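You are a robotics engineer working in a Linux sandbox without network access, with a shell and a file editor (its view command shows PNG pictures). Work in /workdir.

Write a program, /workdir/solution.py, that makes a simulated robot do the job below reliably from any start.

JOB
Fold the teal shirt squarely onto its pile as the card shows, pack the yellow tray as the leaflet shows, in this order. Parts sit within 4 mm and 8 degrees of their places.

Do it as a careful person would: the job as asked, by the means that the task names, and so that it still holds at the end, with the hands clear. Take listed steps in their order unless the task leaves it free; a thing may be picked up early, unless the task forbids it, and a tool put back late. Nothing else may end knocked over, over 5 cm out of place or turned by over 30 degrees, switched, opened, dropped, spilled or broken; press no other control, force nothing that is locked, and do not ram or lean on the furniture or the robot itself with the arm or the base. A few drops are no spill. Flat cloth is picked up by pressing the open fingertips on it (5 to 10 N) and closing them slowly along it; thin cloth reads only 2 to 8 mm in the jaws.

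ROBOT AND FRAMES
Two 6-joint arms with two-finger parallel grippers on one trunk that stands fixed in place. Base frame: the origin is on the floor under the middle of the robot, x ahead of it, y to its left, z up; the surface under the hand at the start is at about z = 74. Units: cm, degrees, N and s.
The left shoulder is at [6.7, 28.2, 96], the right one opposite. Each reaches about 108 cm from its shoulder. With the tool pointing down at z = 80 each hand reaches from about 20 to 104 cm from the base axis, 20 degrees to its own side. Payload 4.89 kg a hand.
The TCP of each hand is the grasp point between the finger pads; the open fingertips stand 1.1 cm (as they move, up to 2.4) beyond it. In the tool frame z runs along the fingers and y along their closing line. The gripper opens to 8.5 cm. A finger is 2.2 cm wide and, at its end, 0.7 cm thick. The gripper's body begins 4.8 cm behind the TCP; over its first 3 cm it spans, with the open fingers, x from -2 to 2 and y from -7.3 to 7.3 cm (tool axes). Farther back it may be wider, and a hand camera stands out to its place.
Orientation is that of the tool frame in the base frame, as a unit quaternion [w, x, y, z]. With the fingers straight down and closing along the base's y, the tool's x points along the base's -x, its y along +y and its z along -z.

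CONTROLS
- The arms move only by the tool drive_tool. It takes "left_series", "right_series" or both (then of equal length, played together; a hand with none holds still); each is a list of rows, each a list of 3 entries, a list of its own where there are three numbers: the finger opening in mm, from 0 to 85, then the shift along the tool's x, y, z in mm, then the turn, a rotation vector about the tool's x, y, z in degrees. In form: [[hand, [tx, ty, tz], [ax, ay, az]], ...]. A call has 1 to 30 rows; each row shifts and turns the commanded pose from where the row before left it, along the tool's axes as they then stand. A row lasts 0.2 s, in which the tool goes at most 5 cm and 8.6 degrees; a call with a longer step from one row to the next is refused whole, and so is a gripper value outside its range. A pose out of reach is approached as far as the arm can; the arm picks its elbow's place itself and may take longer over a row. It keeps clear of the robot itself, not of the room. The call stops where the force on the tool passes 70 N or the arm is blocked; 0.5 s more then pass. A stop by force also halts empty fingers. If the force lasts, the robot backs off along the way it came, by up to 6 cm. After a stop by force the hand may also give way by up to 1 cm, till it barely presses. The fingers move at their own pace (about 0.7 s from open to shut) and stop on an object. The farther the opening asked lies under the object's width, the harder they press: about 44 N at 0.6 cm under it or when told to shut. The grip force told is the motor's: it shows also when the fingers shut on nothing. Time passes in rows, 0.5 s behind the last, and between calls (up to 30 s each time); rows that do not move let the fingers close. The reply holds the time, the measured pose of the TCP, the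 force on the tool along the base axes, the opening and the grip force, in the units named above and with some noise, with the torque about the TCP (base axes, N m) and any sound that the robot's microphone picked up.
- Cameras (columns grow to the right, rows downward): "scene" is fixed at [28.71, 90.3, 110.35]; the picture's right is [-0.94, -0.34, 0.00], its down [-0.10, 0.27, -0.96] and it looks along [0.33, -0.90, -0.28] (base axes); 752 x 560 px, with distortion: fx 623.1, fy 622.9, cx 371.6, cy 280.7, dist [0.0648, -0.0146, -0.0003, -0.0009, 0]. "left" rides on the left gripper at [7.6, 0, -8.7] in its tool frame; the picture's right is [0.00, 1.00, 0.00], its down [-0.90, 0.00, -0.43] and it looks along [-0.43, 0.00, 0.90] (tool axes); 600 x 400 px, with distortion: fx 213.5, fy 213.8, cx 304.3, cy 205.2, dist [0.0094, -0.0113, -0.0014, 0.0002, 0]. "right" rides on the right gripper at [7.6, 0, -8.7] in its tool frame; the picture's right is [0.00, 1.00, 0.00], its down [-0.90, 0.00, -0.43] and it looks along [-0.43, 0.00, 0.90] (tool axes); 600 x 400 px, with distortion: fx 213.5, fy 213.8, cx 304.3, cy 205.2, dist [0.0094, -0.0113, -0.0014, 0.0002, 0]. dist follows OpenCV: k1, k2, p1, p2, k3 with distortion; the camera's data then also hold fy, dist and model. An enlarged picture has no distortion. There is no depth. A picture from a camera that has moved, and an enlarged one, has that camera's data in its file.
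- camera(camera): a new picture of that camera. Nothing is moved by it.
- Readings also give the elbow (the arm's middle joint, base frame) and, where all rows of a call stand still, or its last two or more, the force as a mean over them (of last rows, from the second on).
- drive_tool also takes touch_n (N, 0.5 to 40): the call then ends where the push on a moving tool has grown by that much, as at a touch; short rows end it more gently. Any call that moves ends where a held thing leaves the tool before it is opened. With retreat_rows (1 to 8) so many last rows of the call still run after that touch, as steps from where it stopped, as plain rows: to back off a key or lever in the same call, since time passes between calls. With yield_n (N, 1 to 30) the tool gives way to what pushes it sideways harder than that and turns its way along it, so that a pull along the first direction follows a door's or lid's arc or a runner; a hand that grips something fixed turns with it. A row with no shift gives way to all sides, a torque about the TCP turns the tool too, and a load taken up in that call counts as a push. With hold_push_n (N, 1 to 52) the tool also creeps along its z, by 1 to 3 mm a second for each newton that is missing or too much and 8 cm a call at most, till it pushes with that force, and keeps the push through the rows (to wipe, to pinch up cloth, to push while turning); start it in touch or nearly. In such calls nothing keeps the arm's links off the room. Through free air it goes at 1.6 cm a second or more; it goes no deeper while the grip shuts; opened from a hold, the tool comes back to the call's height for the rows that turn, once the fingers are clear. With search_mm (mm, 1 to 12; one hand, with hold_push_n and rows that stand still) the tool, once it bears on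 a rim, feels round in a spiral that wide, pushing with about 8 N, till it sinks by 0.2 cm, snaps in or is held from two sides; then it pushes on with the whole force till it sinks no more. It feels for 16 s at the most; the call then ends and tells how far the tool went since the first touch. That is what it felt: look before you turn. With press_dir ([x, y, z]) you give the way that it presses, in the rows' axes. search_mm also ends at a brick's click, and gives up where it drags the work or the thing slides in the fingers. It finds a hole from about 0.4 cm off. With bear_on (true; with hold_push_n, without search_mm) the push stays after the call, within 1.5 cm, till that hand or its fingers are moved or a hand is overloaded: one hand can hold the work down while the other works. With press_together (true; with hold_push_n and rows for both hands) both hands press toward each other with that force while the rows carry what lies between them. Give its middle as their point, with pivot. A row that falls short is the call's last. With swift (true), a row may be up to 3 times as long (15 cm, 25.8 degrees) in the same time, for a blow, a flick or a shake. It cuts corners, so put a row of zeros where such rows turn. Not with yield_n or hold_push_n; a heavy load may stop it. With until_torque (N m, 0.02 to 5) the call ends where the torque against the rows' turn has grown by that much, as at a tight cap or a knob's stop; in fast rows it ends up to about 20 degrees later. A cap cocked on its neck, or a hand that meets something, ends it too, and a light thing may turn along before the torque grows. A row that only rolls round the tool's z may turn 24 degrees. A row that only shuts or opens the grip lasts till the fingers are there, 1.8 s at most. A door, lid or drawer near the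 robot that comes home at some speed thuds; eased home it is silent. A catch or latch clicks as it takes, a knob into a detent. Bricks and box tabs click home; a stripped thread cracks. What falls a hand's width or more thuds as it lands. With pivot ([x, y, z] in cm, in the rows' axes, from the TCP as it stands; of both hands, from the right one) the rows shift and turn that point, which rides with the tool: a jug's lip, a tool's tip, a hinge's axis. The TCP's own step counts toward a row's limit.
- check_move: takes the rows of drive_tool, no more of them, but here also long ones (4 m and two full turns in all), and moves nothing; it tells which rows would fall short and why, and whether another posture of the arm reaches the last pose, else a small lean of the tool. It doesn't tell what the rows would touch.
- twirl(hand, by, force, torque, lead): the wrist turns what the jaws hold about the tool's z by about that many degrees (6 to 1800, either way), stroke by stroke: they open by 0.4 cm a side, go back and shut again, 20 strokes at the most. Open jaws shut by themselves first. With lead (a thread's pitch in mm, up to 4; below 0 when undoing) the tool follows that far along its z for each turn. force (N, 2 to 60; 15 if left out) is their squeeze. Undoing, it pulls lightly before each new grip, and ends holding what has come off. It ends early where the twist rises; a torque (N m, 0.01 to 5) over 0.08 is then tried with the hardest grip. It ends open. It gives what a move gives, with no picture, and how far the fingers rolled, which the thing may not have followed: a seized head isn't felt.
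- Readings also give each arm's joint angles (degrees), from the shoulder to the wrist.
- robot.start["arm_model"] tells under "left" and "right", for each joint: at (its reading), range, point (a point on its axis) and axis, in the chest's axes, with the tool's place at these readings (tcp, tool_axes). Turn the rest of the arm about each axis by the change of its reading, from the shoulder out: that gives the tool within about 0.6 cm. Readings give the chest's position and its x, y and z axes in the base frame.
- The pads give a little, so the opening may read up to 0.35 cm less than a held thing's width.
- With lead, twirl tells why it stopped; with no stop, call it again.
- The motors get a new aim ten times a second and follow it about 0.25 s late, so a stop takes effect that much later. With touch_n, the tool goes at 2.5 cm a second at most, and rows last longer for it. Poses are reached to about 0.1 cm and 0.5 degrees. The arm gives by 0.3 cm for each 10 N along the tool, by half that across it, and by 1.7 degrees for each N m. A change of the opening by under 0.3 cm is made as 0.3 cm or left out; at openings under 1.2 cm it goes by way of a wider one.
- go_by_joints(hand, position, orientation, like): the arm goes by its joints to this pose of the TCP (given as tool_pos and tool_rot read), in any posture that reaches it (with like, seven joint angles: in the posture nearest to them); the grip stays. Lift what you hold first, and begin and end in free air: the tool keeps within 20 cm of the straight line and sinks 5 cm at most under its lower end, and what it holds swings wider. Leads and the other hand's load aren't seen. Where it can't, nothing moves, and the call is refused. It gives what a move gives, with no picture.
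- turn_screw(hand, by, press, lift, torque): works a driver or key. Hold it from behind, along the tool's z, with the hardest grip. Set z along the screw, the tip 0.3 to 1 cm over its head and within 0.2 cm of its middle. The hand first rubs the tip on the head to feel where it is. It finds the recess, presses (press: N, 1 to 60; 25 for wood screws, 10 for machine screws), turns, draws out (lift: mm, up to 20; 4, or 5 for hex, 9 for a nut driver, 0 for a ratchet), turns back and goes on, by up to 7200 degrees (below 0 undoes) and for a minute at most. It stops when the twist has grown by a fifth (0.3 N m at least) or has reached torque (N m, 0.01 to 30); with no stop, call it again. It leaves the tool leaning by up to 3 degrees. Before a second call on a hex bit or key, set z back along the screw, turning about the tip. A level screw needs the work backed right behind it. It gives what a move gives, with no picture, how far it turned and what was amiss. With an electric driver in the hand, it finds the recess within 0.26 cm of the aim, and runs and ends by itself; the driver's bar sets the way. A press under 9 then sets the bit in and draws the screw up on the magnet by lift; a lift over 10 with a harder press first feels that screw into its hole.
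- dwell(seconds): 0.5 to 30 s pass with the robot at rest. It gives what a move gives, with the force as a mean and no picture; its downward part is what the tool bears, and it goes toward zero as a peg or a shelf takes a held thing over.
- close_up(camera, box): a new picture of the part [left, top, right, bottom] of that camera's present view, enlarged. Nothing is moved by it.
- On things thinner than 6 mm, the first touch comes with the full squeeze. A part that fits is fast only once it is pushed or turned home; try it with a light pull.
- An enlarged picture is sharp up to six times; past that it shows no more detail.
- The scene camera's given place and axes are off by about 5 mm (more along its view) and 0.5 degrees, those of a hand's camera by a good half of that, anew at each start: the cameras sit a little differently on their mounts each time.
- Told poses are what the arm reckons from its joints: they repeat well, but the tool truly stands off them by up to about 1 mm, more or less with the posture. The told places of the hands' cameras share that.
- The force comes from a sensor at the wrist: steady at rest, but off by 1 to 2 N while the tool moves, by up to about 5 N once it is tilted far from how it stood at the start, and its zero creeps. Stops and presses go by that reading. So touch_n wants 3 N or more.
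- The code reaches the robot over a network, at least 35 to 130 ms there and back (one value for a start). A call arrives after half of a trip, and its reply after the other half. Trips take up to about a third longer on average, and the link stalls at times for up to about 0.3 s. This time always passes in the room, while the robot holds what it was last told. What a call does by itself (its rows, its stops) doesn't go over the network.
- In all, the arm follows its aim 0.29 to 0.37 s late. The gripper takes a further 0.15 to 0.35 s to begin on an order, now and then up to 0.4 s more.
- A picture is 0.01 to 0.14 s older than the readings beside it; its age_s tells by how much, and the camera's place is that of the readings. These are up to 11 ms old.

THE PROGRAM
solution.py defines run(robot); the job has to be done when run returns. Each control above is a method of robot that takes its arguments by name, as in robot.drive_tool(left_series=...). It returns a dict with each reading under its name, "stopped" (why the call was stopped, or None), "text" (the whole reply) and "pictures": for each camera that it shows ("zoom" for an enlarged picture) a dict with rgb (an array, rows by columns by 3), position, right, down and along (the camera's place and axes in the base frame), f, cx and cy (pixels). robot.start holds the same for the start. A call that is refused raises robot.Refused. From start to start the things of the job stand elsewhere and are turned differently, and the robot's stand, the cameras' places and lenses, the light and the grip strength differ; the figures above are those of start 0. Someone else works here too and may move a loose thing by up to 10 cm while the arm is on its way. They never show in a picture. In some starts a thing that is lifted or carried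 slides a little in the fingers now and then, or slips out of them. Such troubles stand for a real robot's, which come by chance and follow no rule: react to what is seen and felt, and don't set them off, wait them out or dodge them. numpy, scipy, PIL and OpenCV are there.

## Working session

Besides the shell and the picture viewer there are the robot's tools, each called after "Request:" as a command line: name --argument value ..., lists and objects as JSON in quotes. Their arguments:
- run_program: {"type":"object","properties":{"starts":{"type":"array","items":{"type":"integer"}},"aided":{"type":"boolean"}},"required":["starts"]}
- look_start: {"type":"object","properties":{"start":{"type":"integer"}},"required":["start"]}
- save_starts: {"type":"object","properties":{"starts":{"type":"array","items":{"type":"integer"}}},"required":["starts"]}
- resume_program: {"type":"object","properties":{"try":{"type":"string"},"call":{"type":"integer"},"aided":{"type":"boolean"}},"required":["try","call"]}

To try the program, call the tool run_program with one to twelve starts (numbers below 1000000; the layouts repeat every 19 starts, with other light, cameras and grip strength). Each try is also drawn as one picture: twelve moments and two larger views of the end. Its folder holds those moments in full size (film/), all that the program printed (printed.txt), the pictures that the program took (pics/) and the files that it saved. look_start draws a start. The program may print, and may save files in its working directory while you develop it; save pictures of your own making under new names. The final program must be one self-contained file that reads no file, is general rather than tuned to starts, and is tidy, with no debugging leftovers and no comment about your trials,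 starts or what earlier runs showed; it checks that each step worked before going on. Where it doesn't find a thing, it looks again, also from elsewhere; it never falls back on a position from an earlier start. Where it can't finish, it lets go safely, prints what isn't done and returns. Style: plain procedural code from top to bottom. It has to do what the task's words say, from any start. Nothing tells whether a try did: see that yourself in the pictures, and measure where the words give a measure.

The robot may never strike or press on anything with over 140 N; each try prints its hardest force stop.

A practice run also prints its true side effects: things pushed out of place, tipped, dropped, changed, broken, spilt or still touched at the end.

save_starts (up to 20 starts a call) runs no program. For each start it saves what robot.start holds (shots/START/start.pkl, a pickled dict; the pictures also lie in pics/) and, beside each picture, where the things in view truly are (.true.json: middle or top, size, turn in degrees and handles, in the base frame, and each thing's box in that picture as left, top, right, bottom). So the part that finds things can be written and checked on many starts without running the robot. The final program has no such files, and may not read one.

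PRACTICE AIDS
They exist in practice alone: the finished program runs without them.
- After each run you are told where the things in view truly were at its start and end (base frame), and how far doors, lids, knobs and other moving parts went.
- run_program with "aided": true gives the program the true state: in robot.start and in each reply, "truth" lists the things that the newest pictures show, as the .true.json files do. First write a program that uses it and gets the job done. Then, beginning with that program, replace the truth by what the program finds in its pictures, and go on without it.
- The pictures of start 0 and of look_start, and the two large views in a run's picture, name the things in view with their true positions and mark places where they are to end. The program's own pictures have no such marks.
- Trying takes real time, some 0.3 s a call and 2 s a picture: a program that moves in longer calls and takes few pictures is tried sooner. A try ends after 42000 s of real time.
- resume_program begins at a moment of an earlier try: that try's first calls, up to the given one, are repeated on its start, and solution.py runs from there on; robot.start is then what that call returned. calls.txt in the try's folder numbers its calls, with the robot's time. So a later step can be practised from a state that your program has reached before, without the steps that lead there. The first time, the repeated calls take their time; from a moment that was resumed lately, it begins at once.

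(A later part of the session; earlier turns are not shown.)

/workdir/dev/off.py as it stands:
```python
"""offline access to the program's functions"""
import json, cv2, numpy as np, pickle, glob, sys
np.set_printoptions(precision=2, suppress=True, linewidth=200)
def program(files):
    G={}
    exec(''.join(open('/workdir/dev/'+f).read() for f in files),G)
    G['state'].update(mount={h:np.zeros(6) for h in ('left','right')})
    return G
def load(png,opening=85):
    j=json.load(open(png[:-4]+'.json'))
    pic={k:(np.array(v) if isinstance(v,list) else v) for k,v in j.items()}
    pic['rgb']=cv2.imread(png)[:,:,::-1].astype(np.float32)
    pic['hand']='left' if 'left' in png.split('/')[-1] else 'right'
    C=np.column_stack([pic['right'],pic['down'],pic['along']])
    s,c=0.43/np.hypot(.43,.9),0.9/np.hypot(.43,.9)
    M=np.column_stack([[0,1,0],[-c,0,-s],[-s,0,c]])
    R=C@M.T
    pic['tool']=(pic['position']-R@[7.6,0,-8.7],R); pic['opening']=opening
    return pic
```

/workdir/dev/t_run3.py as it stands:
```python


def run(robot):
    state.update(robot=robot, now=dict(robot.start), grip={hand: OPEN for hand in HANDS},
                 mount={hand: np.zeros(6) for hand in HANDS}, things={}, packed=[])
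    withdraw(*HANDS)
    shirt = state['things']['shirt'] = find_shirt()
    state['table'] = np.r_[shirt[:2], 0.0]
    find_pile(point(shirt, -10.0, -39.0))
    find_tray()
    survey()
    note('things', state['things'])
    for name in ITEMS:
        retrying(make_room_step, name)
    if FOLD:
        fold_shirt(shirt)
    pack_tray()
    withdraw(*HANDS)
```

```bash
cd /workdir; python3 dev/lg.py 018 | cut -c1-150; cat dev/rect.py
```

```text
== 018_start10
#96] < check_stack (-0.28, 0.56, -0.52, 1.00, 0.37, 1.18) open 85.1 85.1 cpu 0.0
#126] DROP whistle box row 8 [79.43 14.76 82.2 ] [([80.8, 12.2, 75.3], 0)]
#171] DROP lace packet row 9 [78.17 21.13 82.28] [([79.1, 15.9, 75.2], 0)]
#202] DROP swim cap box row 2 [92.43 31.   82.1 ] [([94.9, 30.9, 75.3], 0)]
#212] follow swim cap box 0.30 0.91
#231] DROP pin tin row 6 [69.57 36.38 82.21] [([76.0, 45.5, 75.3], 180)]
#243] follow pin tin -0.10 0.41
#259] follow pin tin 1.20 0.36
#270] hover [   2.4     0.6  -136.36] 0.03
#270] trouble the pin tin has been moved
#282] follow pin tin 1.20 0.33
#298] follow pin tin 1.20 0.36
#314] follow pin tin 1.20 0.27
#330] follow pin tin 1.20 0.26
#332] follow pin tin 0.30 0.79
#346] follow pin tin 1.20 0.33
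#362] follow pin tin 1.20 0.34
e RuntimeError(f'{name}: {reason}')
rror: pin tin: the pin tin has been moved
== 018_start13
#103] < check_stack (-0.36, 0.73, -0.43, 1.33, 0.20, 1.18) open 84.8 85.1 cpu 0.0
#162] DROP lace packet row 14 [45.05 42.16 82.3 ] [([50.0, 35.0, 76.2], 17)]
#167] inspect lace packet [49.95 34.76 60.  ] 0.70 [50.01 34.94 63.76] 0.57
#167] < locate ([49.95 34.76 60.  ], False) open 8
#224] DROP pin tin row 1 [62.11 41.96 82.26] [([68.2, 40.9, 75.3], 0)]
== 018_start22
#94] < check_stack (0.43, 0.83, -0.47, 0.43, 0.26, 0.56) open 85.3 85.3 cpu 0.0
#121] DROP whistle box row 4 [74.97 17.39 82.3 ] [([78.9, 11.5, 75.3], 0)]
#166] DROP lace packet row 8 [63.49 26.97 82.17] [([67.5, 22.1, 75.2], 0)]
#215] DROP pin tin row 1 [68.42 55.59 82.22] [([73.1, 62.4, 75.3], 0)]
#245] follow wristband 0.30 0.95
#264] DROP sock roll row 3 [65.02 34.95 82.08] [([70.2, 36.0, 76.4], 21)]
#273] trouble the sock roll was not gripped
#281] trouble the sock roll was not gripped
#292] follow sock roll 0.30 0.65
== 018_start24
#50] DROP pin tin row 1 [84.32 14.95 82.24] [([90.0, 13.2, 75.3], 0)]
#112] < check_stack (0.14, 0.94, -0.42, 0.45, 0.15, 0.37) open 85.3 85.3 cpu 0.0
#161] DROP lace packet row 6 [ 88.63 -24.92  82.21] [([90.5, -33.0, 75.2], 0)]
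#243] DROP wristband row 6 [72.9  20.99 82.11] [([80.7, 23.7, 75.6], 0)]
#274] DROP sock roll row 15 [61.39 24.53 82.12] [([62.3, 25.2, 77.0], 0)]
#277] < locate ([62.42 25.31 77.19], False) open 8
== 018_start6
#106] < check_stack (-0.11, 0.86, -0.31, 0.82, 0.30, 1.38) open 85.1 85.1 cpu 0.0
#133] DROP whistle box row 2 [78.56 12.71 82.28] [([82.3, 6.0, 75.3], 0)]
#178] DROP lace packet row 14 [60.19 46.51 82.12] [([60.1, 46.7, 75.6], 0)]
#181] < locate ([ 60.05  46.7  -77.22], False) ope
#220] DROP swim cap box row 16 [68.62 54.7  82.11] [([71.3, 54.6, 76.6], 0)]
#225] < locate ([ 71.3   54.51 -35.66], False) ope
#264] DROP pin tin row 3 [65.44 43.37 82.25] [([63.5, 40.4, 75.3], 0)]
#295] DROP wristband row 2 [73.25 57.   82.11] [([79.7, 54.2, 75.6], 0)]
#326] DROP sock roll row 2 [82.35 41.81 82.03] [([85.8, 39.0, 75.7], 0)]
== 018_start9
#91] < check_stack (-0.07, 1.38, 0.63, 1.00, 0.15, 0.71) open 85.3 84.7 cpu 0.0
#112] hover [-0.6   3.   -9.91] 0.51
#112] trouble the whistle box has been moved
#125] DROP whistle box row 5 [77.19 16.23 82.29] [([79.5, 15.4, 76.1], 15)]
#130] < locate ([ 79.75  15.34 -46.26], False) ope
#201] DROP swim cap box row 5 [77.59 37.76 82.13] [([79.4, 43.3, 76.6], 41)]
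#246] DROP pin tin row 7 [68.   29.05 82.13] [([74.5, 40.0, 75.9], 90)]
#251] inspect pin tin [74.7  39.95  0.  ] 0.84 [74.55 40.12  0.  ] 0.50
#266] proud pin tin 0.94
#271] < locate ([66.64 27.91 82.09], False) open 8
#274] trouble the pin tin was not gripped
#277] inspect pin tin [66.84 27.81  0.  ] 0.83 [66.69 27.96  0.  ] 0.38
#277] < locate ([  66.84   27.81 -147.39], False) 
#280] trouble the pin tin was not gripped
#283] < locate ([ 66.6   27.45 105.48], False) ope
#286] trouble the pin tin was not gripped
#289] < locate ([ 66.41  27.9  108.76], False) ope
#292] trouble the pin tin was not gripped
#295] < locate ([ 66.42  27.89 110.08], False) ope
#298] trouble the pin tin was not gripped
#301] < locate ([ 66.71  27.36 106.93], False) ope
#304] trouble the pin tin was not gripped
#307] < locate ([ 66.51  27.68 102.76], False) ope
#310] trouble the pin tin was not gripped
#313] < locate ([66.53 27.75 98.  ], False) open 8
#316] trouble the pin tin was not gripped
e RuntimeError(f'{name}: {reason}')
rror: pin tin: the pin tin was not gripped
"""rect.py out run:start:x,y,yaw[:index] ... rectified views of the pile with the true outline"""
import sys,re; sys.path.insert(0,'/workdir/dev')
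from off import *
G=program(['s1_core.py','s2_shirt.py'])
def mount_of(d):
    t=open(d+'/log.txt').read(); m=re.findall(r"mount \{'left': array\(\[(.*?)\]\), 'right': array\(\[(.*?)\]\)",t)[-1]
    return {h:np.array([float(x) for x in v.split(',')]) for h,v in zip(('left','right'),m)}
def view(png,place,z,half=16,pitch=0.07,box=(11.45,9.45)):
    pic=load(png); pts=G['grid'](place,half,half,z,pitch)
    im=np.nan_to_num(G['sample'](pic,pts))[::-1,::-1,::-1].astype(np.uint8).copy()
    im=np.clip(im*1.3,0,255).astype(np.uint8)
    n=im.shape[0]; px=lambda u,v:(int(round(n-1-(v+half)/pitch)),int(round(n-1-(u+half)/pitch)))
    if box:
        cv2.rectangle(im,px(*box),px(-box[0],-box[1]),(0,0,255),1)
        for k in range(-15,16): cv2.line(im,px(k,half),px(k,half-.4),(0,0,0),1); cv2.line(im,px(-half,k),px(-half+.4,k),(0,0,0),1)
    return im
def tile(ims,cols):
    while len(ims)%cols: ims.append(ims[0]*0)
    return np.vstack([np.hstack(ims[k:k+cols]) for k in range(0,len(ims),cols)])
if __name__=='__main__':
    ims=[]
    for a in sys.argv[2:]:
        run,st,pl,*i=a.split(':'); d=f'/workdir/runs/{run}_start{st}'
        G['state']['mount']=mount_of(d); x,y,yaw=map(float,pl.split(','))
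        png=sorted(glob.glob(d+'/pics/*right.png'))[int(i[0]) if i else -1]
        im=view(png,(x,y,yaw+90),79.3); cv2.putText(im,st,(4,16),0,.6,(0,0,255),1); ims.append(im)
    cv2.imwrite(sys.argv[1],tile(ims,4))
```

```bash
cd /workdir; ls dev; wc -l dev/s1_core.py dev/s2_shirt.py dev/s3_tray.py dev/t_run3.py; cat dev/mk.sh; cat dev/s1_core.py
```

```text
base.py
cloth0.py
d.py
dbg.py
e1.py
e2.py
e3.py
e4.py
e5.py
e6.py
e7.py
f0.py
f1.py
fold.py
kin.py
lg.py
mk.sh
mock.py
mont.py
off.py
pics.py
rect.py
rect2.py
s1_core.py
s1_core_v2.py
s2_shirt.py
s3_tray.py
s3_tray_v1.py
s3_tray_v2.py
s3a.py
s4_run.py
t_run1.py
t_run2.py
t_run3.py
v.py
view.py
  366 dev/s1_core.py
  336 dev/s2_shirt.py
  422 dev/s3_tray.py
   18 dev/t_run3.py
 1142 total
#!/bin/bash
# mk.sh files... : build a debugging solution.py
cd /workdir/dev
cat "$@" > ../solution.py
cat >> ../solution.py <<'EOT'

WRAP_RESULT = ['find_shirt','find_pile','pinch','check_sides','side_edge','measure_packet','check_stack','locate','pick','insert']
WRAP_ARGS = ['fold_side','fold_hem','slide_pile','take_packet','turn_over','set_aside','survey','find_tray']
EOT
cat dbg.py >> ../solution.py
python3 -c "import ast;ast.parse(open('/workdir/solution.py').read())"
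"""Fold the teal shirt onto its pile, then pack the yellow tray.

Lengths are in cm, angles in degrees and grip openings in mm. A place on the
table is (x, y, heading); a waypoint of a hand is (position, axes, opening).
"""
import cv2
import numpy as np
from scipy.optimize import least_squares
from scipy.spatial.transform import Rotation

TABLE = 74.0
TABLE_COLOUR = (150, 140, 115)
HANDS = ('left', 'right')
SIDE = {'left': 1, 'right': -1}
UP = np.array([0.0, 0.0, 1.0])
OPEN = 85.0
ARM_SPAN = 80.6

state = {}


# ---------------------------------------------------------------- geometry

def turn(axis, degrees):
    axis = np.asarray(axis, float)
    return Rotation.from_rotvec(axis / np.linalg.norm(axis) * np.radians(degrees)).as_matrix()


def upright(yaw=0.0, lean=0.0, toward=0.0):
    """Axes of a tool that points down, rolled by yaw and leaning toward a bearing."""
    bearing = np.radians(toward)
    return turn([np.sin(bearing), -np.cos(bearing), 0], lean) @ turn(UP, yaw) @ np.diag([-1.0, 1.0, -1.0])


def point(place, u, v, z=TABLE):
    """The point u ahead of a place and v to its left, at height z."""
    return np.array([place[0], place[1], z]) + turn(UP, place[2]) @ [u, v, 0.0]


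def wrap(angle, period=360.0):
    return (angle + period / 2) % period - period / 2


def finger_length(opening):
    """How far the fingertips stand beyond the TCP."""
    return 5.715 * np.sqrt(1 - (opening / 114.3 - 0.093) ** 2) - 3.24


def tip_at(position, axes, opening=0.0):
    return np.asarray(position, float) - axes[:, 2] * finger_length(opening), axes, opening


def reaches(hand, position, axes, opening=None):
    """Whether upper arm and forearm are long enough for this pose."""
    wrist = position - axes[:, 2] * 24.2 - [6.0, 42.0 * SIDE[hand], 96.0]
    bearing = np.arctan2(wrist[1], wrist[0]) + SIDE[hand] * np.arcsin(min(1.0, 13.4 / np.hypot(*wrist[:2])))
    ahead = np.array([np.cos(bearing), np.sin(bearing), 0.0])
    link = np.cross(axes[:, 2], np.cross(UP, ahead))
    forearm_end = wrist - 10.0 * link / np.linalg.norm(link)
    return np.hypot(forearm_end @ ahead, forearm_end[2]) < ARM_SPAN


# ------------------------------------------------------------------ motion

def call(control, **arguments):
    reply = getattr(state['robot'], control)(**arguments)
    state['now'].update(reply)
    return reply


def pose(hand):
    w, x, y, z = state['now'][hand + '_tool_rot']
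    return np.array(state['now'][hand + '_tool_pos'], float), Rotation.from_quat([x, y, z, w]).as_matrix()


def opening_of(hand):
    return 10.0 * state['now'][hand + '_opening']


def rows_for(paths, step):
    """Cut the hands' paths into rows that drive_tool takes, keeping them in step."""
    here = {hand: pose(hand) + (state['grip'][hand],) for hand in paths}
    rows = {hand: [] for hand in paths}
    for index in range(max(map(len, paths.values()))):
        goals = {hand: path[min(index, len(path) - 1)] for hand, path in paths.items()}
        shifts = {hand: goals[hand][0] - here[hand][0] for hand in paths}
        turns = {hand: Rotation.from_matrix(here[hand][1].T @ goals[hand][1]).as_rotvec() for hand in paths}
        count = int(np.ceil(max([1.0] + [np.linalg.norm(shift) / step for shift in shifts.values()]
                                + [np.degrees(np.linalg.norm(vector)) / 8.5 for vector in turns.values()])))
        for hand in paths:
            _, axes, opening = here[hand]
            for row in range(count):
                current = axes @ Rotation.from_rotvec(turns[hand] * row / count).as_matrix()
                rows[hand].append([float(opening + (goals[hand][2] - opening) * (row + 1) / count),
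                                   (current.T @ shifts[hand] * 10 / count).tolist(),
                                   np.degrees(turns[hand] / count).tolist()])
        here = goals
    return rows


def drive(paths, step=4.8, **options):
    """Play the paths; returns the last reply, however it ended."""
    rows = rows_for(paths, step)
    for first in range(0, max(map(len, rows.values())), 30):
        part = {hand: series[first:first + 30] for hand, series in rows.items()}
        reply = call('drive_tool', **{hand + '_series': series for hand, series in part.items()}, **options)
        for hand, series in part.items():
            state['grip'][hand] = series[-1][0]
        if reply['stopped'] or 'out of reach' in reply['text']:
            break
    return reply


def move(paths, step=4.8, **options):
    """Play the paths, which have to end where they were meant to."""
    reply = drive(paths, step, **options)
    for hand, path in paths.items():
        position, axes = pose(hand)
        off = np.linalg.norm(position - path[-1][0])
        twist = np.degrees(Rotation.from_matrix(axes.T @ path[-1][1]).magnitude())
        if off > (2.5 if options else 1.2) or twist > 6:
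            raise RuntimeError(f'the {hand} hand did not arrive ({reply["stopped"] or "out of reach"})')


def rest_pose(hand):
    return np.array([48.0, 34.0 * SIDE[hand], 100.0]), upright(), OPEN


def within_reach(hand, position, axes, opening):
    """The waypoint, drawn toward the hand's shoulder as far as the arm needs."""
    for _ in range(40):
        if reaches(hand, position, axes):
            break
        position = position + 0.01 * (np.array([6.0, 42.0 * SIDE[hand], position[2]]) - position)
    return position, axes, opening


def withdraw(*hands):
    """Raise the empty hands and take them to their own sides."""
    paths = {}
    for hand in hands:
        position, axes = pose(hand)
        raised = np.array([position[0], position[1], max(position[2], 89.0)])
        paths[hand] = [within_reach(hand, raised, axes, state['grip'][hand]), rest_pose(hand)]
    move(paths)


def make_way_for(hand):
    other = HANDS[hand == 'left']
    if np.linalg.norm(pose(other)[0] - rest_pose(other)[0]) > 2.0:
        withdraw(other)


def descend(paths, force, step=0.5):
    """Play the paths slowly till a hand touches something; returns how far the highest stayed over its goal."""
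    drive(paths, step, touch_n=force)
    return max(pose(hand)[0][2] - path[-1][0][2] for hand, path in paths.items())


# ------------------------------------------------------------------ vision

def photograph(hand):
    """A picture by a hand's camera, with the tool's pose and the opening beside it."""
    picture = call('camera', camera=hand)['pictures'][hand]
    return dict(picture, hand=hand, tool=pose(hand), opening=opening_of(hand), rgb=picture['rgb'].astype(np.float32))


def camera_of(picture, mount=None):
    """Place and axes of a picture's camera, corrected for the error of its mount."""
    if mount is None:
        mount = state['mount'][picture['hand']]
    axes = np.column_stack([picture['right'], picture['down'], picture['along']])
    return picture['position'] + axes @ mount[:3], axes @ Rotation.from_rotvec(mount[3:], degrees=True).as_matrix()


def behind_fingers(picture, points):
    position, axes = picture['tool']
    eye = (picture['position'] - position) @ axes
    rays = (points - position) @ axes - eye
    hidden = np.zeros(points.shape[:-1], bool)
    for face in (1.5, -1.5):
        share = (face - eye[0]) / np.minimum(rays[..., 0], -1e-6)
        y, z = eye[1] + share * rays[..., 1], eye[2] + share * rays[..., 2]
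        finger = (np.abs(y) > picture['opening'] / 20 - 0.2) & (z < finger_length(picture['opening']) + 0.3)
        hidden |= (share < 1) & (np.abs(y) < 8.0) & (finger | (z < -3.0))
    return hidden


def sample(picture, points):
    """The colours that a picture shows at these points (a 2-D array of them); nan where it can't see them."""
    image = picture['rgb']
    position, axes = camera_of(picture)
    local = (points - position) @ axes
    depth = np.maximum(local[..., 2], 1e-3)
    x, y = np.clip(local[..., 0] / depth, -3, 3), np.clip(local[..., 1] / depth, -3, 3)
    k1, k2, p1, p2, k3 = picture['dist']
    r2 = x * x + y * y
    gain = 1 + k1 * r2 + k2 * r2 ** 2 + k3 * r2 ** 3
    column = picture['f'] * (x * gain + 2 * p1 * x * y + p2 * (r2 + 2 * x * x)) + picture['cx']
    row = picture['fy'] * (y * gain + p1 * (r2 + 2 * y * y) + 2 * p2 * x * y) + picture['cy']
    values = cv2.remap(image, column.astype(np.float32), row.astype(np.float32), cv2.INTER_LINEAR)
    outside = (r2 > 3.2) | (column < 2) | (row < 2) | (column > image.shape[1] - 3) | (row > image.shape[0] - 3)
    values[outside | behind_fingers(picture, points)] = np.nan
    return values


def grid(place, half_u, half_v, z, pitch):
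    """A level grid of points round a place: rows run along its heading."""
    u, v = np.meshgrid(np.arange(-half_u, half_u + 1e-6, pitch), np.arange(-half_v, half_v + 1e-6, pitch), indexing='ij')
    return np.stack([u, v, np.zeros_like(u)], -1) @ turn(UP, place[2]).T + [place[0], place[1], z]


def mirrored(half):
    """A whole outline, anticlockwise, from its left half listed from the front."""
    return np.array(list(half) + [(u, -v) for u, v in half[::-1] if v], float)


def rectangle(length, width):
    return mirrored([(length / 2, width / 2), (-length / 2, width / 2)])


def circle(diameter):
    angles = np.arange(16) * np.pi / 8
    return np.column_stack([np.cos(angles), np.sin(angles)]) * diameter / 2 / np.cos(np.pi / 16)


def outline_at(corners, place):
    return corners @ turn(UP, place[2])[:2, :2].T + [place[0], place[1]]


def along_outline(corners, pitch=0.7, margin=0.6):
    """Points on an outline, away from its corners, and the outward normals there."""
    points, normals = [], []
    for start, end in zip(corners, np.roll(corners, -1, 0)):
        length = np.linalg.norm(end - start)
        way = (end - start) / length
        count = max(1, int((length - 2 * margin) / pitch))
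        for index in range(count):
            points.append(start + way * (length / 2 + (index - (count - 1) / 2) * pitch))
            normals.append((way[1], -way[0]))
    return np.array(points), np.array(normals)


def tones(rgb):
    """Brightness and two hues, on a scale on which exposure and colour cast only add a constant."""
    return np.log(np.asarray(rgb, np.float32) + 12) @ np.float32([[0.12, 1.0, 0.5], [0.12, -1.0, 0.5], [0.12, 0.0, -1.0]])


def search(picture, layers, z, centre, halves, headings, pitch, ignored=()):
    """Where round a centre the picture best matches a thing painted in layers (outline, colour), and how well (up to 1).

    Whatever has one of the ignored colours counts as bare table.
    """
    radius = int(np.linalg.norm(layers[0][0], axis=1).max() / pitch) + 5
    points = grid((centre[0], centre[1], 0.0), halves[0] + radius * pitch, halves[1] + radius * pitch, z, pitch)
    scene = tones(sample(picture, points))
    whole = tones(picture['rgb'][::4, ::4])
    bare = np.linalg.norm((scene - np.median(whole, (0, 1)))[..., 1:], axis=-1) < 0.3
    if not bare.any():
        return np.array([centre[0], centre[1], 0.0]), 0.0
    scene = np.nan_to_num(scene - np.median(scene[bare], 0))
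    palette = tones([colour for _, colour in layers] + [TABLE_COLOUR, *ignored]) - tones(TABLE_COLOUR)
    scene[np.linalg.norm(scene[:, :, None] - palette, axis=-1).argmin(-1) > len(layers)] = 0.0
    allowed = np.pad(np.ones(np.subtract(points.shape[:2], 2 * radius), bool), radius)
    best = (np.array([centre[0], centre[1], 0.0]), 0.0)
    for heading in headings:
        painting = np.full((6 * radius + 3, 6 * radius + 3, 3), TABLE_COLOUR, np.uint8)
        for corners, colour in layers:
            polygon = 3 * (outline_at(corners, (0.0, 0.0, heading))[:, ::-1] / pitch + radius) + 1
            cv2.fillPoly(painting, [np.round(polygon * 16).astype(np.int32)], colour, shift=4)
        painting = cv2.resize(painting, None, fx=1 / 3, fy=1 / 3, interpolation=cv2.INTER_AREA)
        window = cv2.dilate((painting != TABLE_COLOUR).any(-1).astype(np.float32), np.ones((3, 3)), iterations=3)
        window /= window.sum()
        model = cv2.GaussianBlur(tones(painting), (0, 0), 0.7)
        model -= (model * window[..., None]).sum((0, 1))
        spread = cv2.filter2D((scene ** 2).sum(-1), -1, window) - (cv2.filter2D(scene, -1, window) ** 2).sum(-1)
        shared = sum(cv2.filter2D(scene[..., k], -1, model[..., k] * window) for k in range(3))
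        match = allowed * 2 * shared / (spread + ((model ** 2).sum(-1) * window).sum())
        peak = np.unravel_index(match.argmax(), match.shape)
        if match[peak] > best[1]:
            best = (np.array([*points[peak][:2], heading]), float(match[peak]))
    return best


def edge_offsets(picture, tint, points, normals, reach):
    """How far out along each normal a tint (weights of red, green and blue) falls most steeply; nan where it doesn't."""
    steps = np.linspace(-reach, reach, 41)
    profiles = sample(picture, points[:, None] + normals[:, None] * steps[:, None]) @ tint
    seen = np.isfinite(profiles).all(1)
    fall = np.maximum(-np.gradient(cv2.GaussianBlur(np.nan_to_num(profiles), (0, 1), 1.5), axis=1), 0)
    peak = fall.argmax(1)
    fall *= np.abs(np.arange(41) - peak[:, None]) < 10
    weights = np.maximum(fall - 0.4 * fall.max(1, keepdims=True), 0)
    offsets = weights @ steps / np.maximum(weights.sum(1), 1e-9)
    return np.where(seen & (fall.sum(1) > 15) & (peak > 2) & (peak < 38), offsets, np.nan)


def placed(outline, place):
    """An outline's points and normals in the base frame."""
    plane = turn(UP, place[2])[:, :2].T
    return outline[0] @ plane + [place[0], place[1], 0.0], outline[1] @ plane


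def fit(pictures, tint, outline, heights, place, reaches_out, calibrate=False):
    """Fit an upright prism's outline to the edges of a tint; returns its place and the share of it that fits.

    With calibrate, the error of the camera's mount is fitted too, which takes views from several sides.
    """
    hand = pictures[0]['hand']
    share = 0.0
    for reach in reaches_out:
        points, normals = placed(outline, place)
        sightings = []
        for picture in pictures:
            eye, axes = camera_of(picture)
            levels = np.where(((eye - points) * normals).sum(1) > 0, heights[0], heights[1])
            lifted = points + levels[:, None] * UP
            offsets = edge_offsets(picture, tint, lifted, normals, reach)
            found = np.flatnonzero(np.isfinite(offsets))
            sightings.append((picture, found, levels[found], (lifted + offsets[:, None] * normals - eye)[found] @ axes))
        if sum(len(found) for _, found, _, _ in sightings) < 10:
            return place, 0.0

        def misses(values):
            points, normals = placed(outline, values[:3])
            mount = values[4:] if calibrate else None
            parts = []
            for picture, found, levels, rays in sightings:
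                eye, axes = camera_of(picture, mount)
                rays = rays @ axes.T
                hits = eye + rays * ((levels - eye[2]) / rays[:, 2])[:, None]
                parts.append(((hits - points[found]) * normals[found]).sum(1) - values[3])
            return np.concatenate(parts + [0.01 * (values[:3] - place), 0.4 * values[3:]])

        result = least_squares(misses, np.r_[place, 0.0, state['mount'][hand] if calibrate else []],
                               loss='cauchy', f_scale=reach / 8)
        place = result.x[:3]
        fitting = np.concatenate([found for _, found, _, _ in sightings])[np.abs(result.fun[:-len(result.x)]) < reach / 2.5]
        share = len(set(fitting)) / len(points)
        if calibrate and share > 0.4:
            state['mount'][hand] = np.clip(result.x[4:], -1.2, 1.2)
    return place, share


def view_pose(hand, target, height, yaw=0.0, ahead=15.0):
    """A pose that shows a spot so many degrees ahead of the tool's z, leaning toward it where it lies far off."""
    bearing = np.degrees(np.arctan2(target[1] - 42.0 * SIDE[hand], target[0] - 6.0))
    for lean in range(0, 60, 3):
        axes = upright(yaw, lean, bearing)
        sight = axes @ turn([0, -1, 0], ahead)[:, 2]
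        position = np.array([target[0], target[1], TABLE]) - sight * height - axes @ [7.6, 0.0, -8.7]
        if reaches(hand, position, axes):
            break
    return position, axes, OPEN


def look(hand, target, height, yaw=0.0, ahead=15.0):
    make_way_for(hand)
    move({hand: [view_pose(hand, target, height, yaw, ahead)]})
    return photograph(hand)


def look_round(hand, target, height):
    """Pictures of a spot from several sides and heights."""
    return [look(hand, point((target[0], target[1], yaw), 0.0, aside), height * factor, yaw)
            for yaw, aside, factor in ((80, 4.0, 0.8), (0, 9.0, 1.2), (0, -9.0, 1.2), (-80, -4.0, 0.8))]
```

```bash
cd /workdir; cat dev/s2_shirt.py
```

```text
# --------------------------------------------------------------- the shirt

SHIRT_HALF = [(19.9, 0.0), (20.0, 2.2), (21.3, 5.4), (15.8, 17.4), (10.7, 25.9), (1.6, 20.5), (3.0, 16.6), (-23.2, 16.6)]
SHIRT = mirrored(SHIRT_HALF)
PILE = mirrored([(9.7, 0.0), (9.9, 2.2), (10.9, 5.2), (9.0, 8.9), (-8.5, 8.9), (-10.5, 8.2), (-11.1, 3.0)])
PILE_TOP = TABLE + 4.2
TEAL = (-1.0, 0.5, 0.5)
TEAL_COLOUR = (42, 112, 108)
SIDE_GRABS = ((10.2, 25.6), (-20.8, 16.6))
HOLD_V = 6.7


def find_shirt():
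    """The spread shirt's place. Its outline, seen from several sides, also calibrates the right camera."""
    for target in ((68.0, -8.0), (78.0, 6.0), (60.0, -24.0), (80.0, -20.0)):
        picture = look('right', target, 56.0)
        place, match = search(picture, [(SHIRT, TEAL_COLOUR)], TABLE, target, (26.0, 30.0), range(-21, 22, 3), 0.6)
        if match < 0.6:
            continue
        pictures = [picture] + look_round('right', point(place, -6.0, -8.0), 36.0)
        place, share = fit(pictures, TEAL, along_outline(SHIRT), (TABLE + 0.2, TABLE + 0.3), place, (2.0, 1.2, 1.0), True)
        if share > 0.6:
            return place
    raise RuntimeError('the spread shirt was not found')


def find_pile(near):
    """The place of the pile's top shirt, headed toward its collar."""
    for shift, height in ((0.0, 42.0), (-10.0, 52.0), (8.0, 52.0)):
        picture = look('right', (near[0], near[1] + shift), height)
        place, match = search(picture, [(PILE, TEAL_COLOUR)], PILE_TOP - 0.7, near, (15.0, 15.0), range(-45, 46, 3), 0.5)
        if match < 0.6:
            continue
        if np.hypot(place[0] - near[0], place[1] - near[1] - shift) > 4:
            picture = look('right', place, 42.0)
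        place, share = fit([picture], TEAL, along_outline(PILE), (TABLE + 1.0, PILE_TOP - 0.7), place, (2.0, 1.0))
        if share > 0.6:
            state['things']['pile'] = place
            return place
    raise RuntimeError('the pile was not found')


def outer_finger_at(position, axes, opening, inward):
    """The waypoint that puts the lowest corner of the outer finger at a position."""
    across = axes[:, 1] * np.sign(axes[:, 1] @ inward)
    return tip_at(position + across * (opening / 20 + 0.7) + UP * 0.75 * abs(axes[2, 0]), axes, opening)


def pinch(grabs):
    """Pinch edges of cloth; grabs holds for each hand: point on the edge, axes, way inward, depth.

    The inner finger rests on the cloth while the outer one sweeps the edge toward it.
    """
    approach, sweep = {}, {}
    for hand, (edge, axes, inward, depth) in grabs.items():
        width = 10 * (depth + 0.5) / np.sqrt(1 - axes[2, 1] ** 2)
        start = edge - inward * 1.2 + UP * (0.1 if abs(axes[2, 1]) > 0.15 else 0.4)
        end = start + inward * (depth - 0.4)
        approach[hand] = [outer_finger_at(start + UP * height, axes, width, inward) for height in (4.0, 0.8)]
        sweep[hand] = [outer_finger_at(start, axes, width, inward)] * 4
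        sweep[hand] += [outer_finger_at(start + (end - start) * share, axes, width + (9 - width) * share, inward)
                        for share in np.linspace(0, 1, 8)[1:]]
        sweep[hand] += [sweep[hand][-1][:2] + (0.0,)] * 4
    move({hand: path[:1] for hand, path in approach.items()})
    if descend({hand: path[1:] for hand, path in approach.items()}, 12) > 1.0:
        raise RuntimeError('something lies in the way of the fingers')
    move({hand: path[:1] for hand, path in sweep.items()})
    move({hand: path[1:] for hand, path in sweep.items()}, hold_push_n=7)
    return all(opening_of(hand) > 1.1 for hand in grabs)


def release(ways, slide=2.4):
    """Open the fingers while they slide out of the cloth, each hand along its way, and rise."""
    paths = {}
    for hand, way in ways.items():
        position, axes = pose(hand)
        paths[hand] = [within_reach(hand, position + way * out + UP * up, axes, opening) for out, up, opening in (
            (0.0, 0.0, 10.0), (0.6, 0.1, 24.0), (1.2, 0.2, 24.0), (slide, 0.5, 24.0), (slide + 0.3, 2.5, 24.0), (slide, 6.5, 24.0))]
    move(paths)


def take_edges(grabs):
    """Pinch the edges, deeper if the fingers come up empty."""
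    for extra in (0.0, 0.6, 1.2):
        if pinch({hand: grab[:3] + (grab[3] + extra,) for hand, grab in grabs.items()}):
            return
        release({hand: -grab[2] for hand, grab in grabs.items()})
    raise RuntimeError('the cloth could not be pinched')


def side_fold_plan(shirt, side, sleeve_hand, lean):
    """Grabs and arcs that lay one side of the shirt over its back."""
    axes = turn(UP, shirt[2]) @ upright(0.0, lean)
    inward = turn(UP, shirt[2]) @ [0.0, -side, 0.0]
    hem_hand = HANDS[sleeve_hand == 'left']
    slant = abs(axes[2, 0])
    grabs, arcs = {}, {}
    for hand, (u, edge), depth, line in zip((sleeve_hand, hem_hand), SIDE_GRABS, (2.8, 2.7), (9.7, 9.4)):
        u += (1.6 * slant - 0.4) * (hand == sleeve_hand)
        grabs[hand] = (point(shirt, u, side * edge), axes, inward, depth)
        radius = edge - depth - line
        arcs[hand] = [tip_at(point(shirt, u, side * (line + (radius + 0.3) * np.cos(np.pi * share)),
                                   TABLE + 0.3 + 1.1 * share + 0.75 * slant + 0.55 * radius * np.sin(np.pi * share)), axes)
                      for share in np.linspace(0, 1, 17)[1:]]
    return grabs, arcs


def fold_side(shirt, side):
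    """Fold one side in, the hands leaning forward no more than their reach needs."""
    near_hand, far_hand = HANDS[::side]
    for lean, sleeve_hand in sorted([(lean, hand) for lean in range(0, 45, 2) for hand in HANDS],
                                    key=lambda option: option[0] + 7 * (option[1] == far_hand)):
        grabs, arcs = side_fold_plan(shirt, side, sleeve_hand, lean)
        if all(reaches(hand, *waypoint) for hand, arc in arcs.items() for waypoint in arc + [
                tip_at(grabs[hand][0] + UP * 7, grabs[hand][1]), tip_at(arc[-1][0] + grabs[hand][2] * 2.7 + UP * 2, arc[-1][1])]):
            break
    else:
        raise RuntimeError('the sleeve is out of reach')
    hem_hand = HANDS[sleeve_hand == 'left']
    over = {hand: [tip_at(grab[0] + grab[2] + UP * 9, grab[1], 42.0)] for hand, grab in grabs.items()}
    if sleeve_hand == near_hand:
        move(over)
    else:
        move({sleeve_hand: over[sleeve_hand]})
        move({hem_hand: over[hem_hand]})
    take_edges(grabs)
    move(arcs)
    release({hand: grab[2] for hand, grab in grabs.items()})
    if sleeve_hand == far_hand:
        withdraw(hem_hand)
        withdraw(sleeve_hand)
    else:
        withdraw(*HANDS)


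def cloth_edge(picture, place, start, end, z, reach=3.5):
    """How far the cloth's edge lies beyond a line in a place's frame, the cloth being on the line's left; nan if unseen."""
    points, normals = along_outline(np.array([start, end], float))
    points, normals = placed((points[:len(points) // 2], normals[:len(points) // 2]), place)
    offsets = edge_offsets(picture, TEAL, points + UP * z, normals, reach)
    return float(np.nanmedian(offsets)) if np.isfinite(offsets).mean() > 0.4 else np.nan


def side_edge(picture, shirt, side, u):
    """How far from the shirt's middle line the edge of a folded side runs, round u."""
    return 9.1 + cloth_edge(picture, shirt, (u + 5 * side, 9.1 * side), (u - 5 * side, 9.1 * side), TABLE + 0.6)


def check_sides(shirt, folded):
    """See that the folded sides lie along their lines; returns the shirt's place and their edges near hem and collar."""
    picture = look('right', point(shirt, -2.0, 0.0), 52.0)
    points, normals = along_outline(SHIRT)
    unmoved = np.all([points[:, 1] * side < 7.5 for side in folded], 0)
    shirt, share = fit([picture], TEAL, (points[unmoved], normals[unmoved]), (TABLE + 0.2, TABLE + 0.3), shirt, (2.0, 1.0))
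    edges = np.array([[side_edge(picture, shirt, side, u) for u in (-17.0, 12.5)] for side in folded])
    if share < 0.4 or not np.all(np.abs(edges - 9.1) < 2.5):
        raise RuntimeError('a side of the shirt did not stay folded')
    return shirt, edges


def hem_arc(hand, strip, middles, shares, tilt):
    """Waypoints on the arc that takes a corner of the hem over to the collar."""
    axes = turn(UP, strip[2]) @ upright(-90 * SIDE[hand], 12, -90 * SIDE[hand])
    return [tip_at(point(strip, -2.3 - 18.2 * np.cos(np.pi * share), np.interp(share, (0.5, 0.9), middles) + 6.2 * SIDE[hand],
                         TABLE + 1.9 + 0.5 * share + 11 * np.sin(np.pi * share)),
                   turn(turn(UP, strip[2])[:, 1], tilt * max(0, 2 * share - 1)) @ axes) for share in shares]


def fold_hem(shirt, edges):
    """Draw the strip within easy reach and lay its hem just below the collar; returns the fold's place."""
    drag = float(np.clip(shirt[0] - 55.0, 8.0, 21.0))
    strip = np.r_[point(shirt, -drag, 0.0)[:2], shirt[2]]
    inward = turn(UP, shirt[2])[:, 0]
    hem, collar = (edges[0] - edges[1]) / 2
    grabs, paths = {}, {}
    for hand in HANDS:
        rising = hem_arc(hand, strip, (hem, hem), np.linspace(0.1, 0.5, 9), 0)
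        grabs[hand] = (point(shirt, -23.2, hem + 6.2 * SIDE[hand]), rising[0][1], inward, 2.9)
        paths[hand] = [tip_at(grabs[hand][0] + inward * (2.6 - drag * share) + UP * min(3.0, 0.5 + 7.5 * share), rising[0][1])
                       for share in np.linspace(0, 1, 9)[1:]] + rising
    move({hand: [tip_at(grab[0] + [2.0, 5.0 * SIDE[hand], 12.0], grab[1], 42.0)] for hand, grab in grabs.items()})
    take_edges(grabs)
    move(paths)
    collar -= np.nan_to_num(side_edge(photograph('right'), strip, -1, 12.5) - edges[1, 1])
    for hand in HANDS:
        for tilt in range(20, -30, -5):
            paths[hand] = hem_arc(hand, strip, (hem, collar), np.linspace(0.55, 1.0, 10), tilt)
            if all(reaches(hand, position + inward * 3.5, axes) for position, axes, _ in paths[hand]):
                break
    move(paths)
    release({hand: inward for hand in HANDS}, 3.2)
    withdraw(*HANDS)
    return np.r_[point(strip, -1.6, (hem + collar) / 2)[:2], shirt[2]]


def measure_packet(fold):
    """The middle of the folded packet's fold, headed toward its collar."""
    picture = look('right', point(fold, 9.0, 0.0), 38.0)
    z = TABLE + 1.3
    for reach in (5.0, 2.0):
        left = [cloth_edge(picture, fold, (u + 3.5, 9.1), (u - 3.5, 9.1), z, reach) for u in (5.0, 14.0)]
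        right = [cloth_edge(picture, fold, (u - 3.5, -9.1), (u + 3.5, -9.1), z, reach) for u in (5.0, 14.0)]
        near = cloth_edge(picture, fold, (0.0, 8.0), (0.0, -8.0), z, reach)
        middles = np.subtract(left, right) / 2
        slope = np.nan_to_num((middles[1] - middles[0]) / 9.0)
        fold = np.r_[point(fold, -np.nan_to_num(near), np.nan_to_num(middles[0] - 5.0 * slope))[:2], fold[2] + np.degrees(slope)]
    length = 22.8 + cloth_edge(picture, fold, (21.4, -3.0), (21.4, 3.0), TABLE + 0.5)
    if not (abs(18.2 + left[0] + right[0] - 18.0) < 2.5 and abs(length + near - 22.0) < 3.0):
        raise RuntimeError('the folded shirt has not the size of those on its pile')
    return fold


def holding(middle, heading, tilts, leans):
    """Waypoints of both hands on the corners of the fold. The left hand has the packet's right corner."""
    waypoints = {}
    for hand, tilt, lean in zip(HANDS, tilts, leans):
        axes = turn(UP, heading) @ turn([0, -1, 0], tilt) @ turn([SIDE[hand], 0, 0], lean) @ upright(90.0)
        waypoints[hand] = tip_at(middle - turn(UP, heading)[:, 1] * HOLD_V * SIDE[hand], axes)
    return waypoints


def through(stations, pitch=3.6):
    """Paths of both hands through stations (x, y, z, heading, two tilts, two leans)."""
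    paths = {hand: [] for hand in HANDS}
    for start, end in zip(stations, stations[1:]):
        start, end = np.array(start, float), np.array(end, float)
        swing = np.hypot(end[3] - start[3], np.abs(end[4:6] - start[4:6]).max())
        count = int(np.ceil(max(np.linalg.norm(end[:3] - start[:3]) / pitch, swing / 8.0)))
        for share in np.linspace(0, 1, count + 1)[1:]:
            station = start + (end - start) * share
            for hand, waypoint in holding(station[:3], station[3], station[4:6], station[6:]).items():
                paths[hand].append(waypoint)
    return paths


def laying_stations(pile, lean):
    """Stations that touch the hanging packet's collar down on the pile's and lay it toward the robot."""
    stations = []
    last_tilt = np.clip(4.0 * (55.0 - pile[0]), -15.0, 10.0)
    for share in np.linspace(0, 1, 12):
        position = point(pile, 11.3 - 20.3 * share, 0.0, PILE_TOP + 1.8 + 20.0 * (1 - share) ** 0.85 * (1 + 0.25 * share))
        stations.append([*position, pile[2] - 180, -58 + (58 + last_tilt) * share, -40 + 25 * share, lean, 12])
    return [stations[0][:2] + [PILE_TOP + 23.5] + stations[0][3:]] + stations


def laying_lean(pile):
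    """The least lean with which the left hand reaches over the whole pile, or None."""
    for lean in range(20, 37, 4):
        if all(reaches('left', position + UP, axes) for position, axes, _ in through(laying_stations(pile, lean))['left']):
            return lean
    return None


def slide_pile(pile, shift):
    """Push the pile sideways by its lowest shirt, with the tips of the open right hand."""
    side = np.sign(shift)
    axes = turn(UP, pile[2]) @ upright(-90 * side, 28, 90 * side)
    way = np.array([0.0, side, 0.0])
    contact = np.array([pile[0], pile[1], TABLE + 1.0]) - way * (8.9 + 1.0) / np.cos(np.radians(pile[2]))
    move({'right': [tip_at(contact - way * 3.5 + UP * 14, axes, OPEN), tip_at(contact - way * 3.0, axes, OPEN)]})
    move({'right': [tip_at(contact + way * abs(shift), axes, OPEN)]}, step=1.0)
    move({'right': [tip_at(contact + way * (abs(shift) - 3.0), axes, OPEN), tip_at(contact + way * (abs(shift) - 4.0) + UP * 14, axes, OPEN)]})


def take_packet(fold):
    """Pinch the corners of the fold with crossed hands, so that a half turn uncrosses them."""
    inward = turn(UP, fold[2])[:, 0]
    corners = holding(point(fold, 0.0, 0.0), fold[2], (30, 24), (14, 6))
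    grabs = {hand: (point(fold, 0.0, -HOLD_V * SIDE[hand]), corners[hand][1], inward, 2.8) for hand in HANDS}
    move({'right': [tip_at(grabs['right'][0] + UP * 10, grabs['right'][1], 45.0)]})
    take_edges({'right': grabs['right']})
    move({'right': through([[*point(fold, 2.4, 0.0, TABLE + 1.2), fold[2], 0, 24, 0, 6],
                            [*point(fold, 2.8, 0.0, TABLE + 3.0), fold[2], 0, -28, 0, 0]])['right']})
    move({'left': [tip_at(point(fold, -9.0, 16.0, TABLE + 8), grabs['left'][1], 45.0),
                   tip_at(point(fold, -6.0, -HOLD_V, TABLE + 5), grabs['left'][1], 45.0)]})
    take_edges({'left': grabs['left']})


def turn_over(fold, pile):
    """Lift the packet by its fold, give it a half turn and lay it front up on the pile."""
    lean = laying_lean(pile)
    laying = laying_stations(pile, lean)
    end, hanging = np.array(laying[0][:2]), laying[0][2]
    start = point(fold, 2.5, 0.0)
    clear = np.array([min(start[0], 56.0), min(start[1], -2.0)])
    headings = np.interp([0.25, 0.5, 0.75], [0, 1], [fold[2], laying[0][3]])
    move(through([[*start[:2], TABLE + 2.0, fold[2], 30, -28, 14, 0],
                  [*start[:2], TABLE + 12, fold[2], 45, -25, 14, 4],
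                  [*clear, TABLE + 23, fold[2] - 6, 56, -20, 14, 10],
                  [*clear, hanging - 2, headings[0], 35, -15, 16, 12],
                  [*(clear + 0.2 * (end - clear)), hanging, headings[1], 8, -15, 18, 12],
                  [*(clear + 0.6 * (end - clear)), hanging, headings[2], -25, -25, (18 + lean) / 2, 12]] + laying))
    release({hand: -turn(UP, pile[2])[:, 0] for hand in HANDS}, 3.6)
    withdraw('left')


def check_stack(pile):
    """See that the shirt lies front up on the pile, with its edges on the pile's."""
    picture = look('right', pile, 40.0)
    z = PILE_TOP + 1.2
    edges = [cloth_edge(picture, pile, start, end, z) for start, end in (
        ((9.9, -3.0), (9.9, 3.0)), ((7.0, 9.1), (0.0, 9.1)), ((-2.0, 9.1), (-9.0, 9.1)),
        ((-11.1, 7.0), (-11.1, -7.0)), ((-9.0, -9.1), (-2.0, -9.1)), ((0.0, -9.1), (7.0, -9.1)))]
    badge = sample(picture, grid(np.r_[point(pile, 1.0, -4.5)[:2], pile[2]], 5.0, 4.5, z, 0.25)) @ YELLOW
    if not np.all(np.abs(edges) < 2.5) or np.mean(badge > 20) < 0.03:
        raise RuntimeError('the shirt does not lie squarely on its pile')
    return edges


def fold_shirt(shirt):
    withdraw(*HANDS)
    fold_side(shirt, 1)
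    shirt, _ = check_sides(shirt, [1])
    withdraw('right')
    fold_side(shirt, -1)
    shirt, edges = check_sides(shirt, [1, -1])
    withdraw('right')
    fold = fold_hem(shirt, edges)
    home = pile = find_pile(state['things']['pile'])
    for _ in range(3):
        if laying_lean(pile) is None:
            shift = next((shift for shift in range(2, 25) if laying_lean(pile + [0, shift - 1, 0]) is not None), 25)
            slide_pile(pile, shift)
            pile = find_pile(pile + [0, shift, 0])
    if laying_lean(pile) is None:
        raise RuntimeError('the pile is out of the left hand\'s reach')
    fold = measure_packet(fold)
    take_packet(fold)
    turn_over(fold, pile)
    check_stack(pile)
    if pile[1] - home[1] > 1.0:
        slide_pile(pile, home[1] - pile[1])
    state['things']['pile'] = home
    del state['things']['shirt']
```

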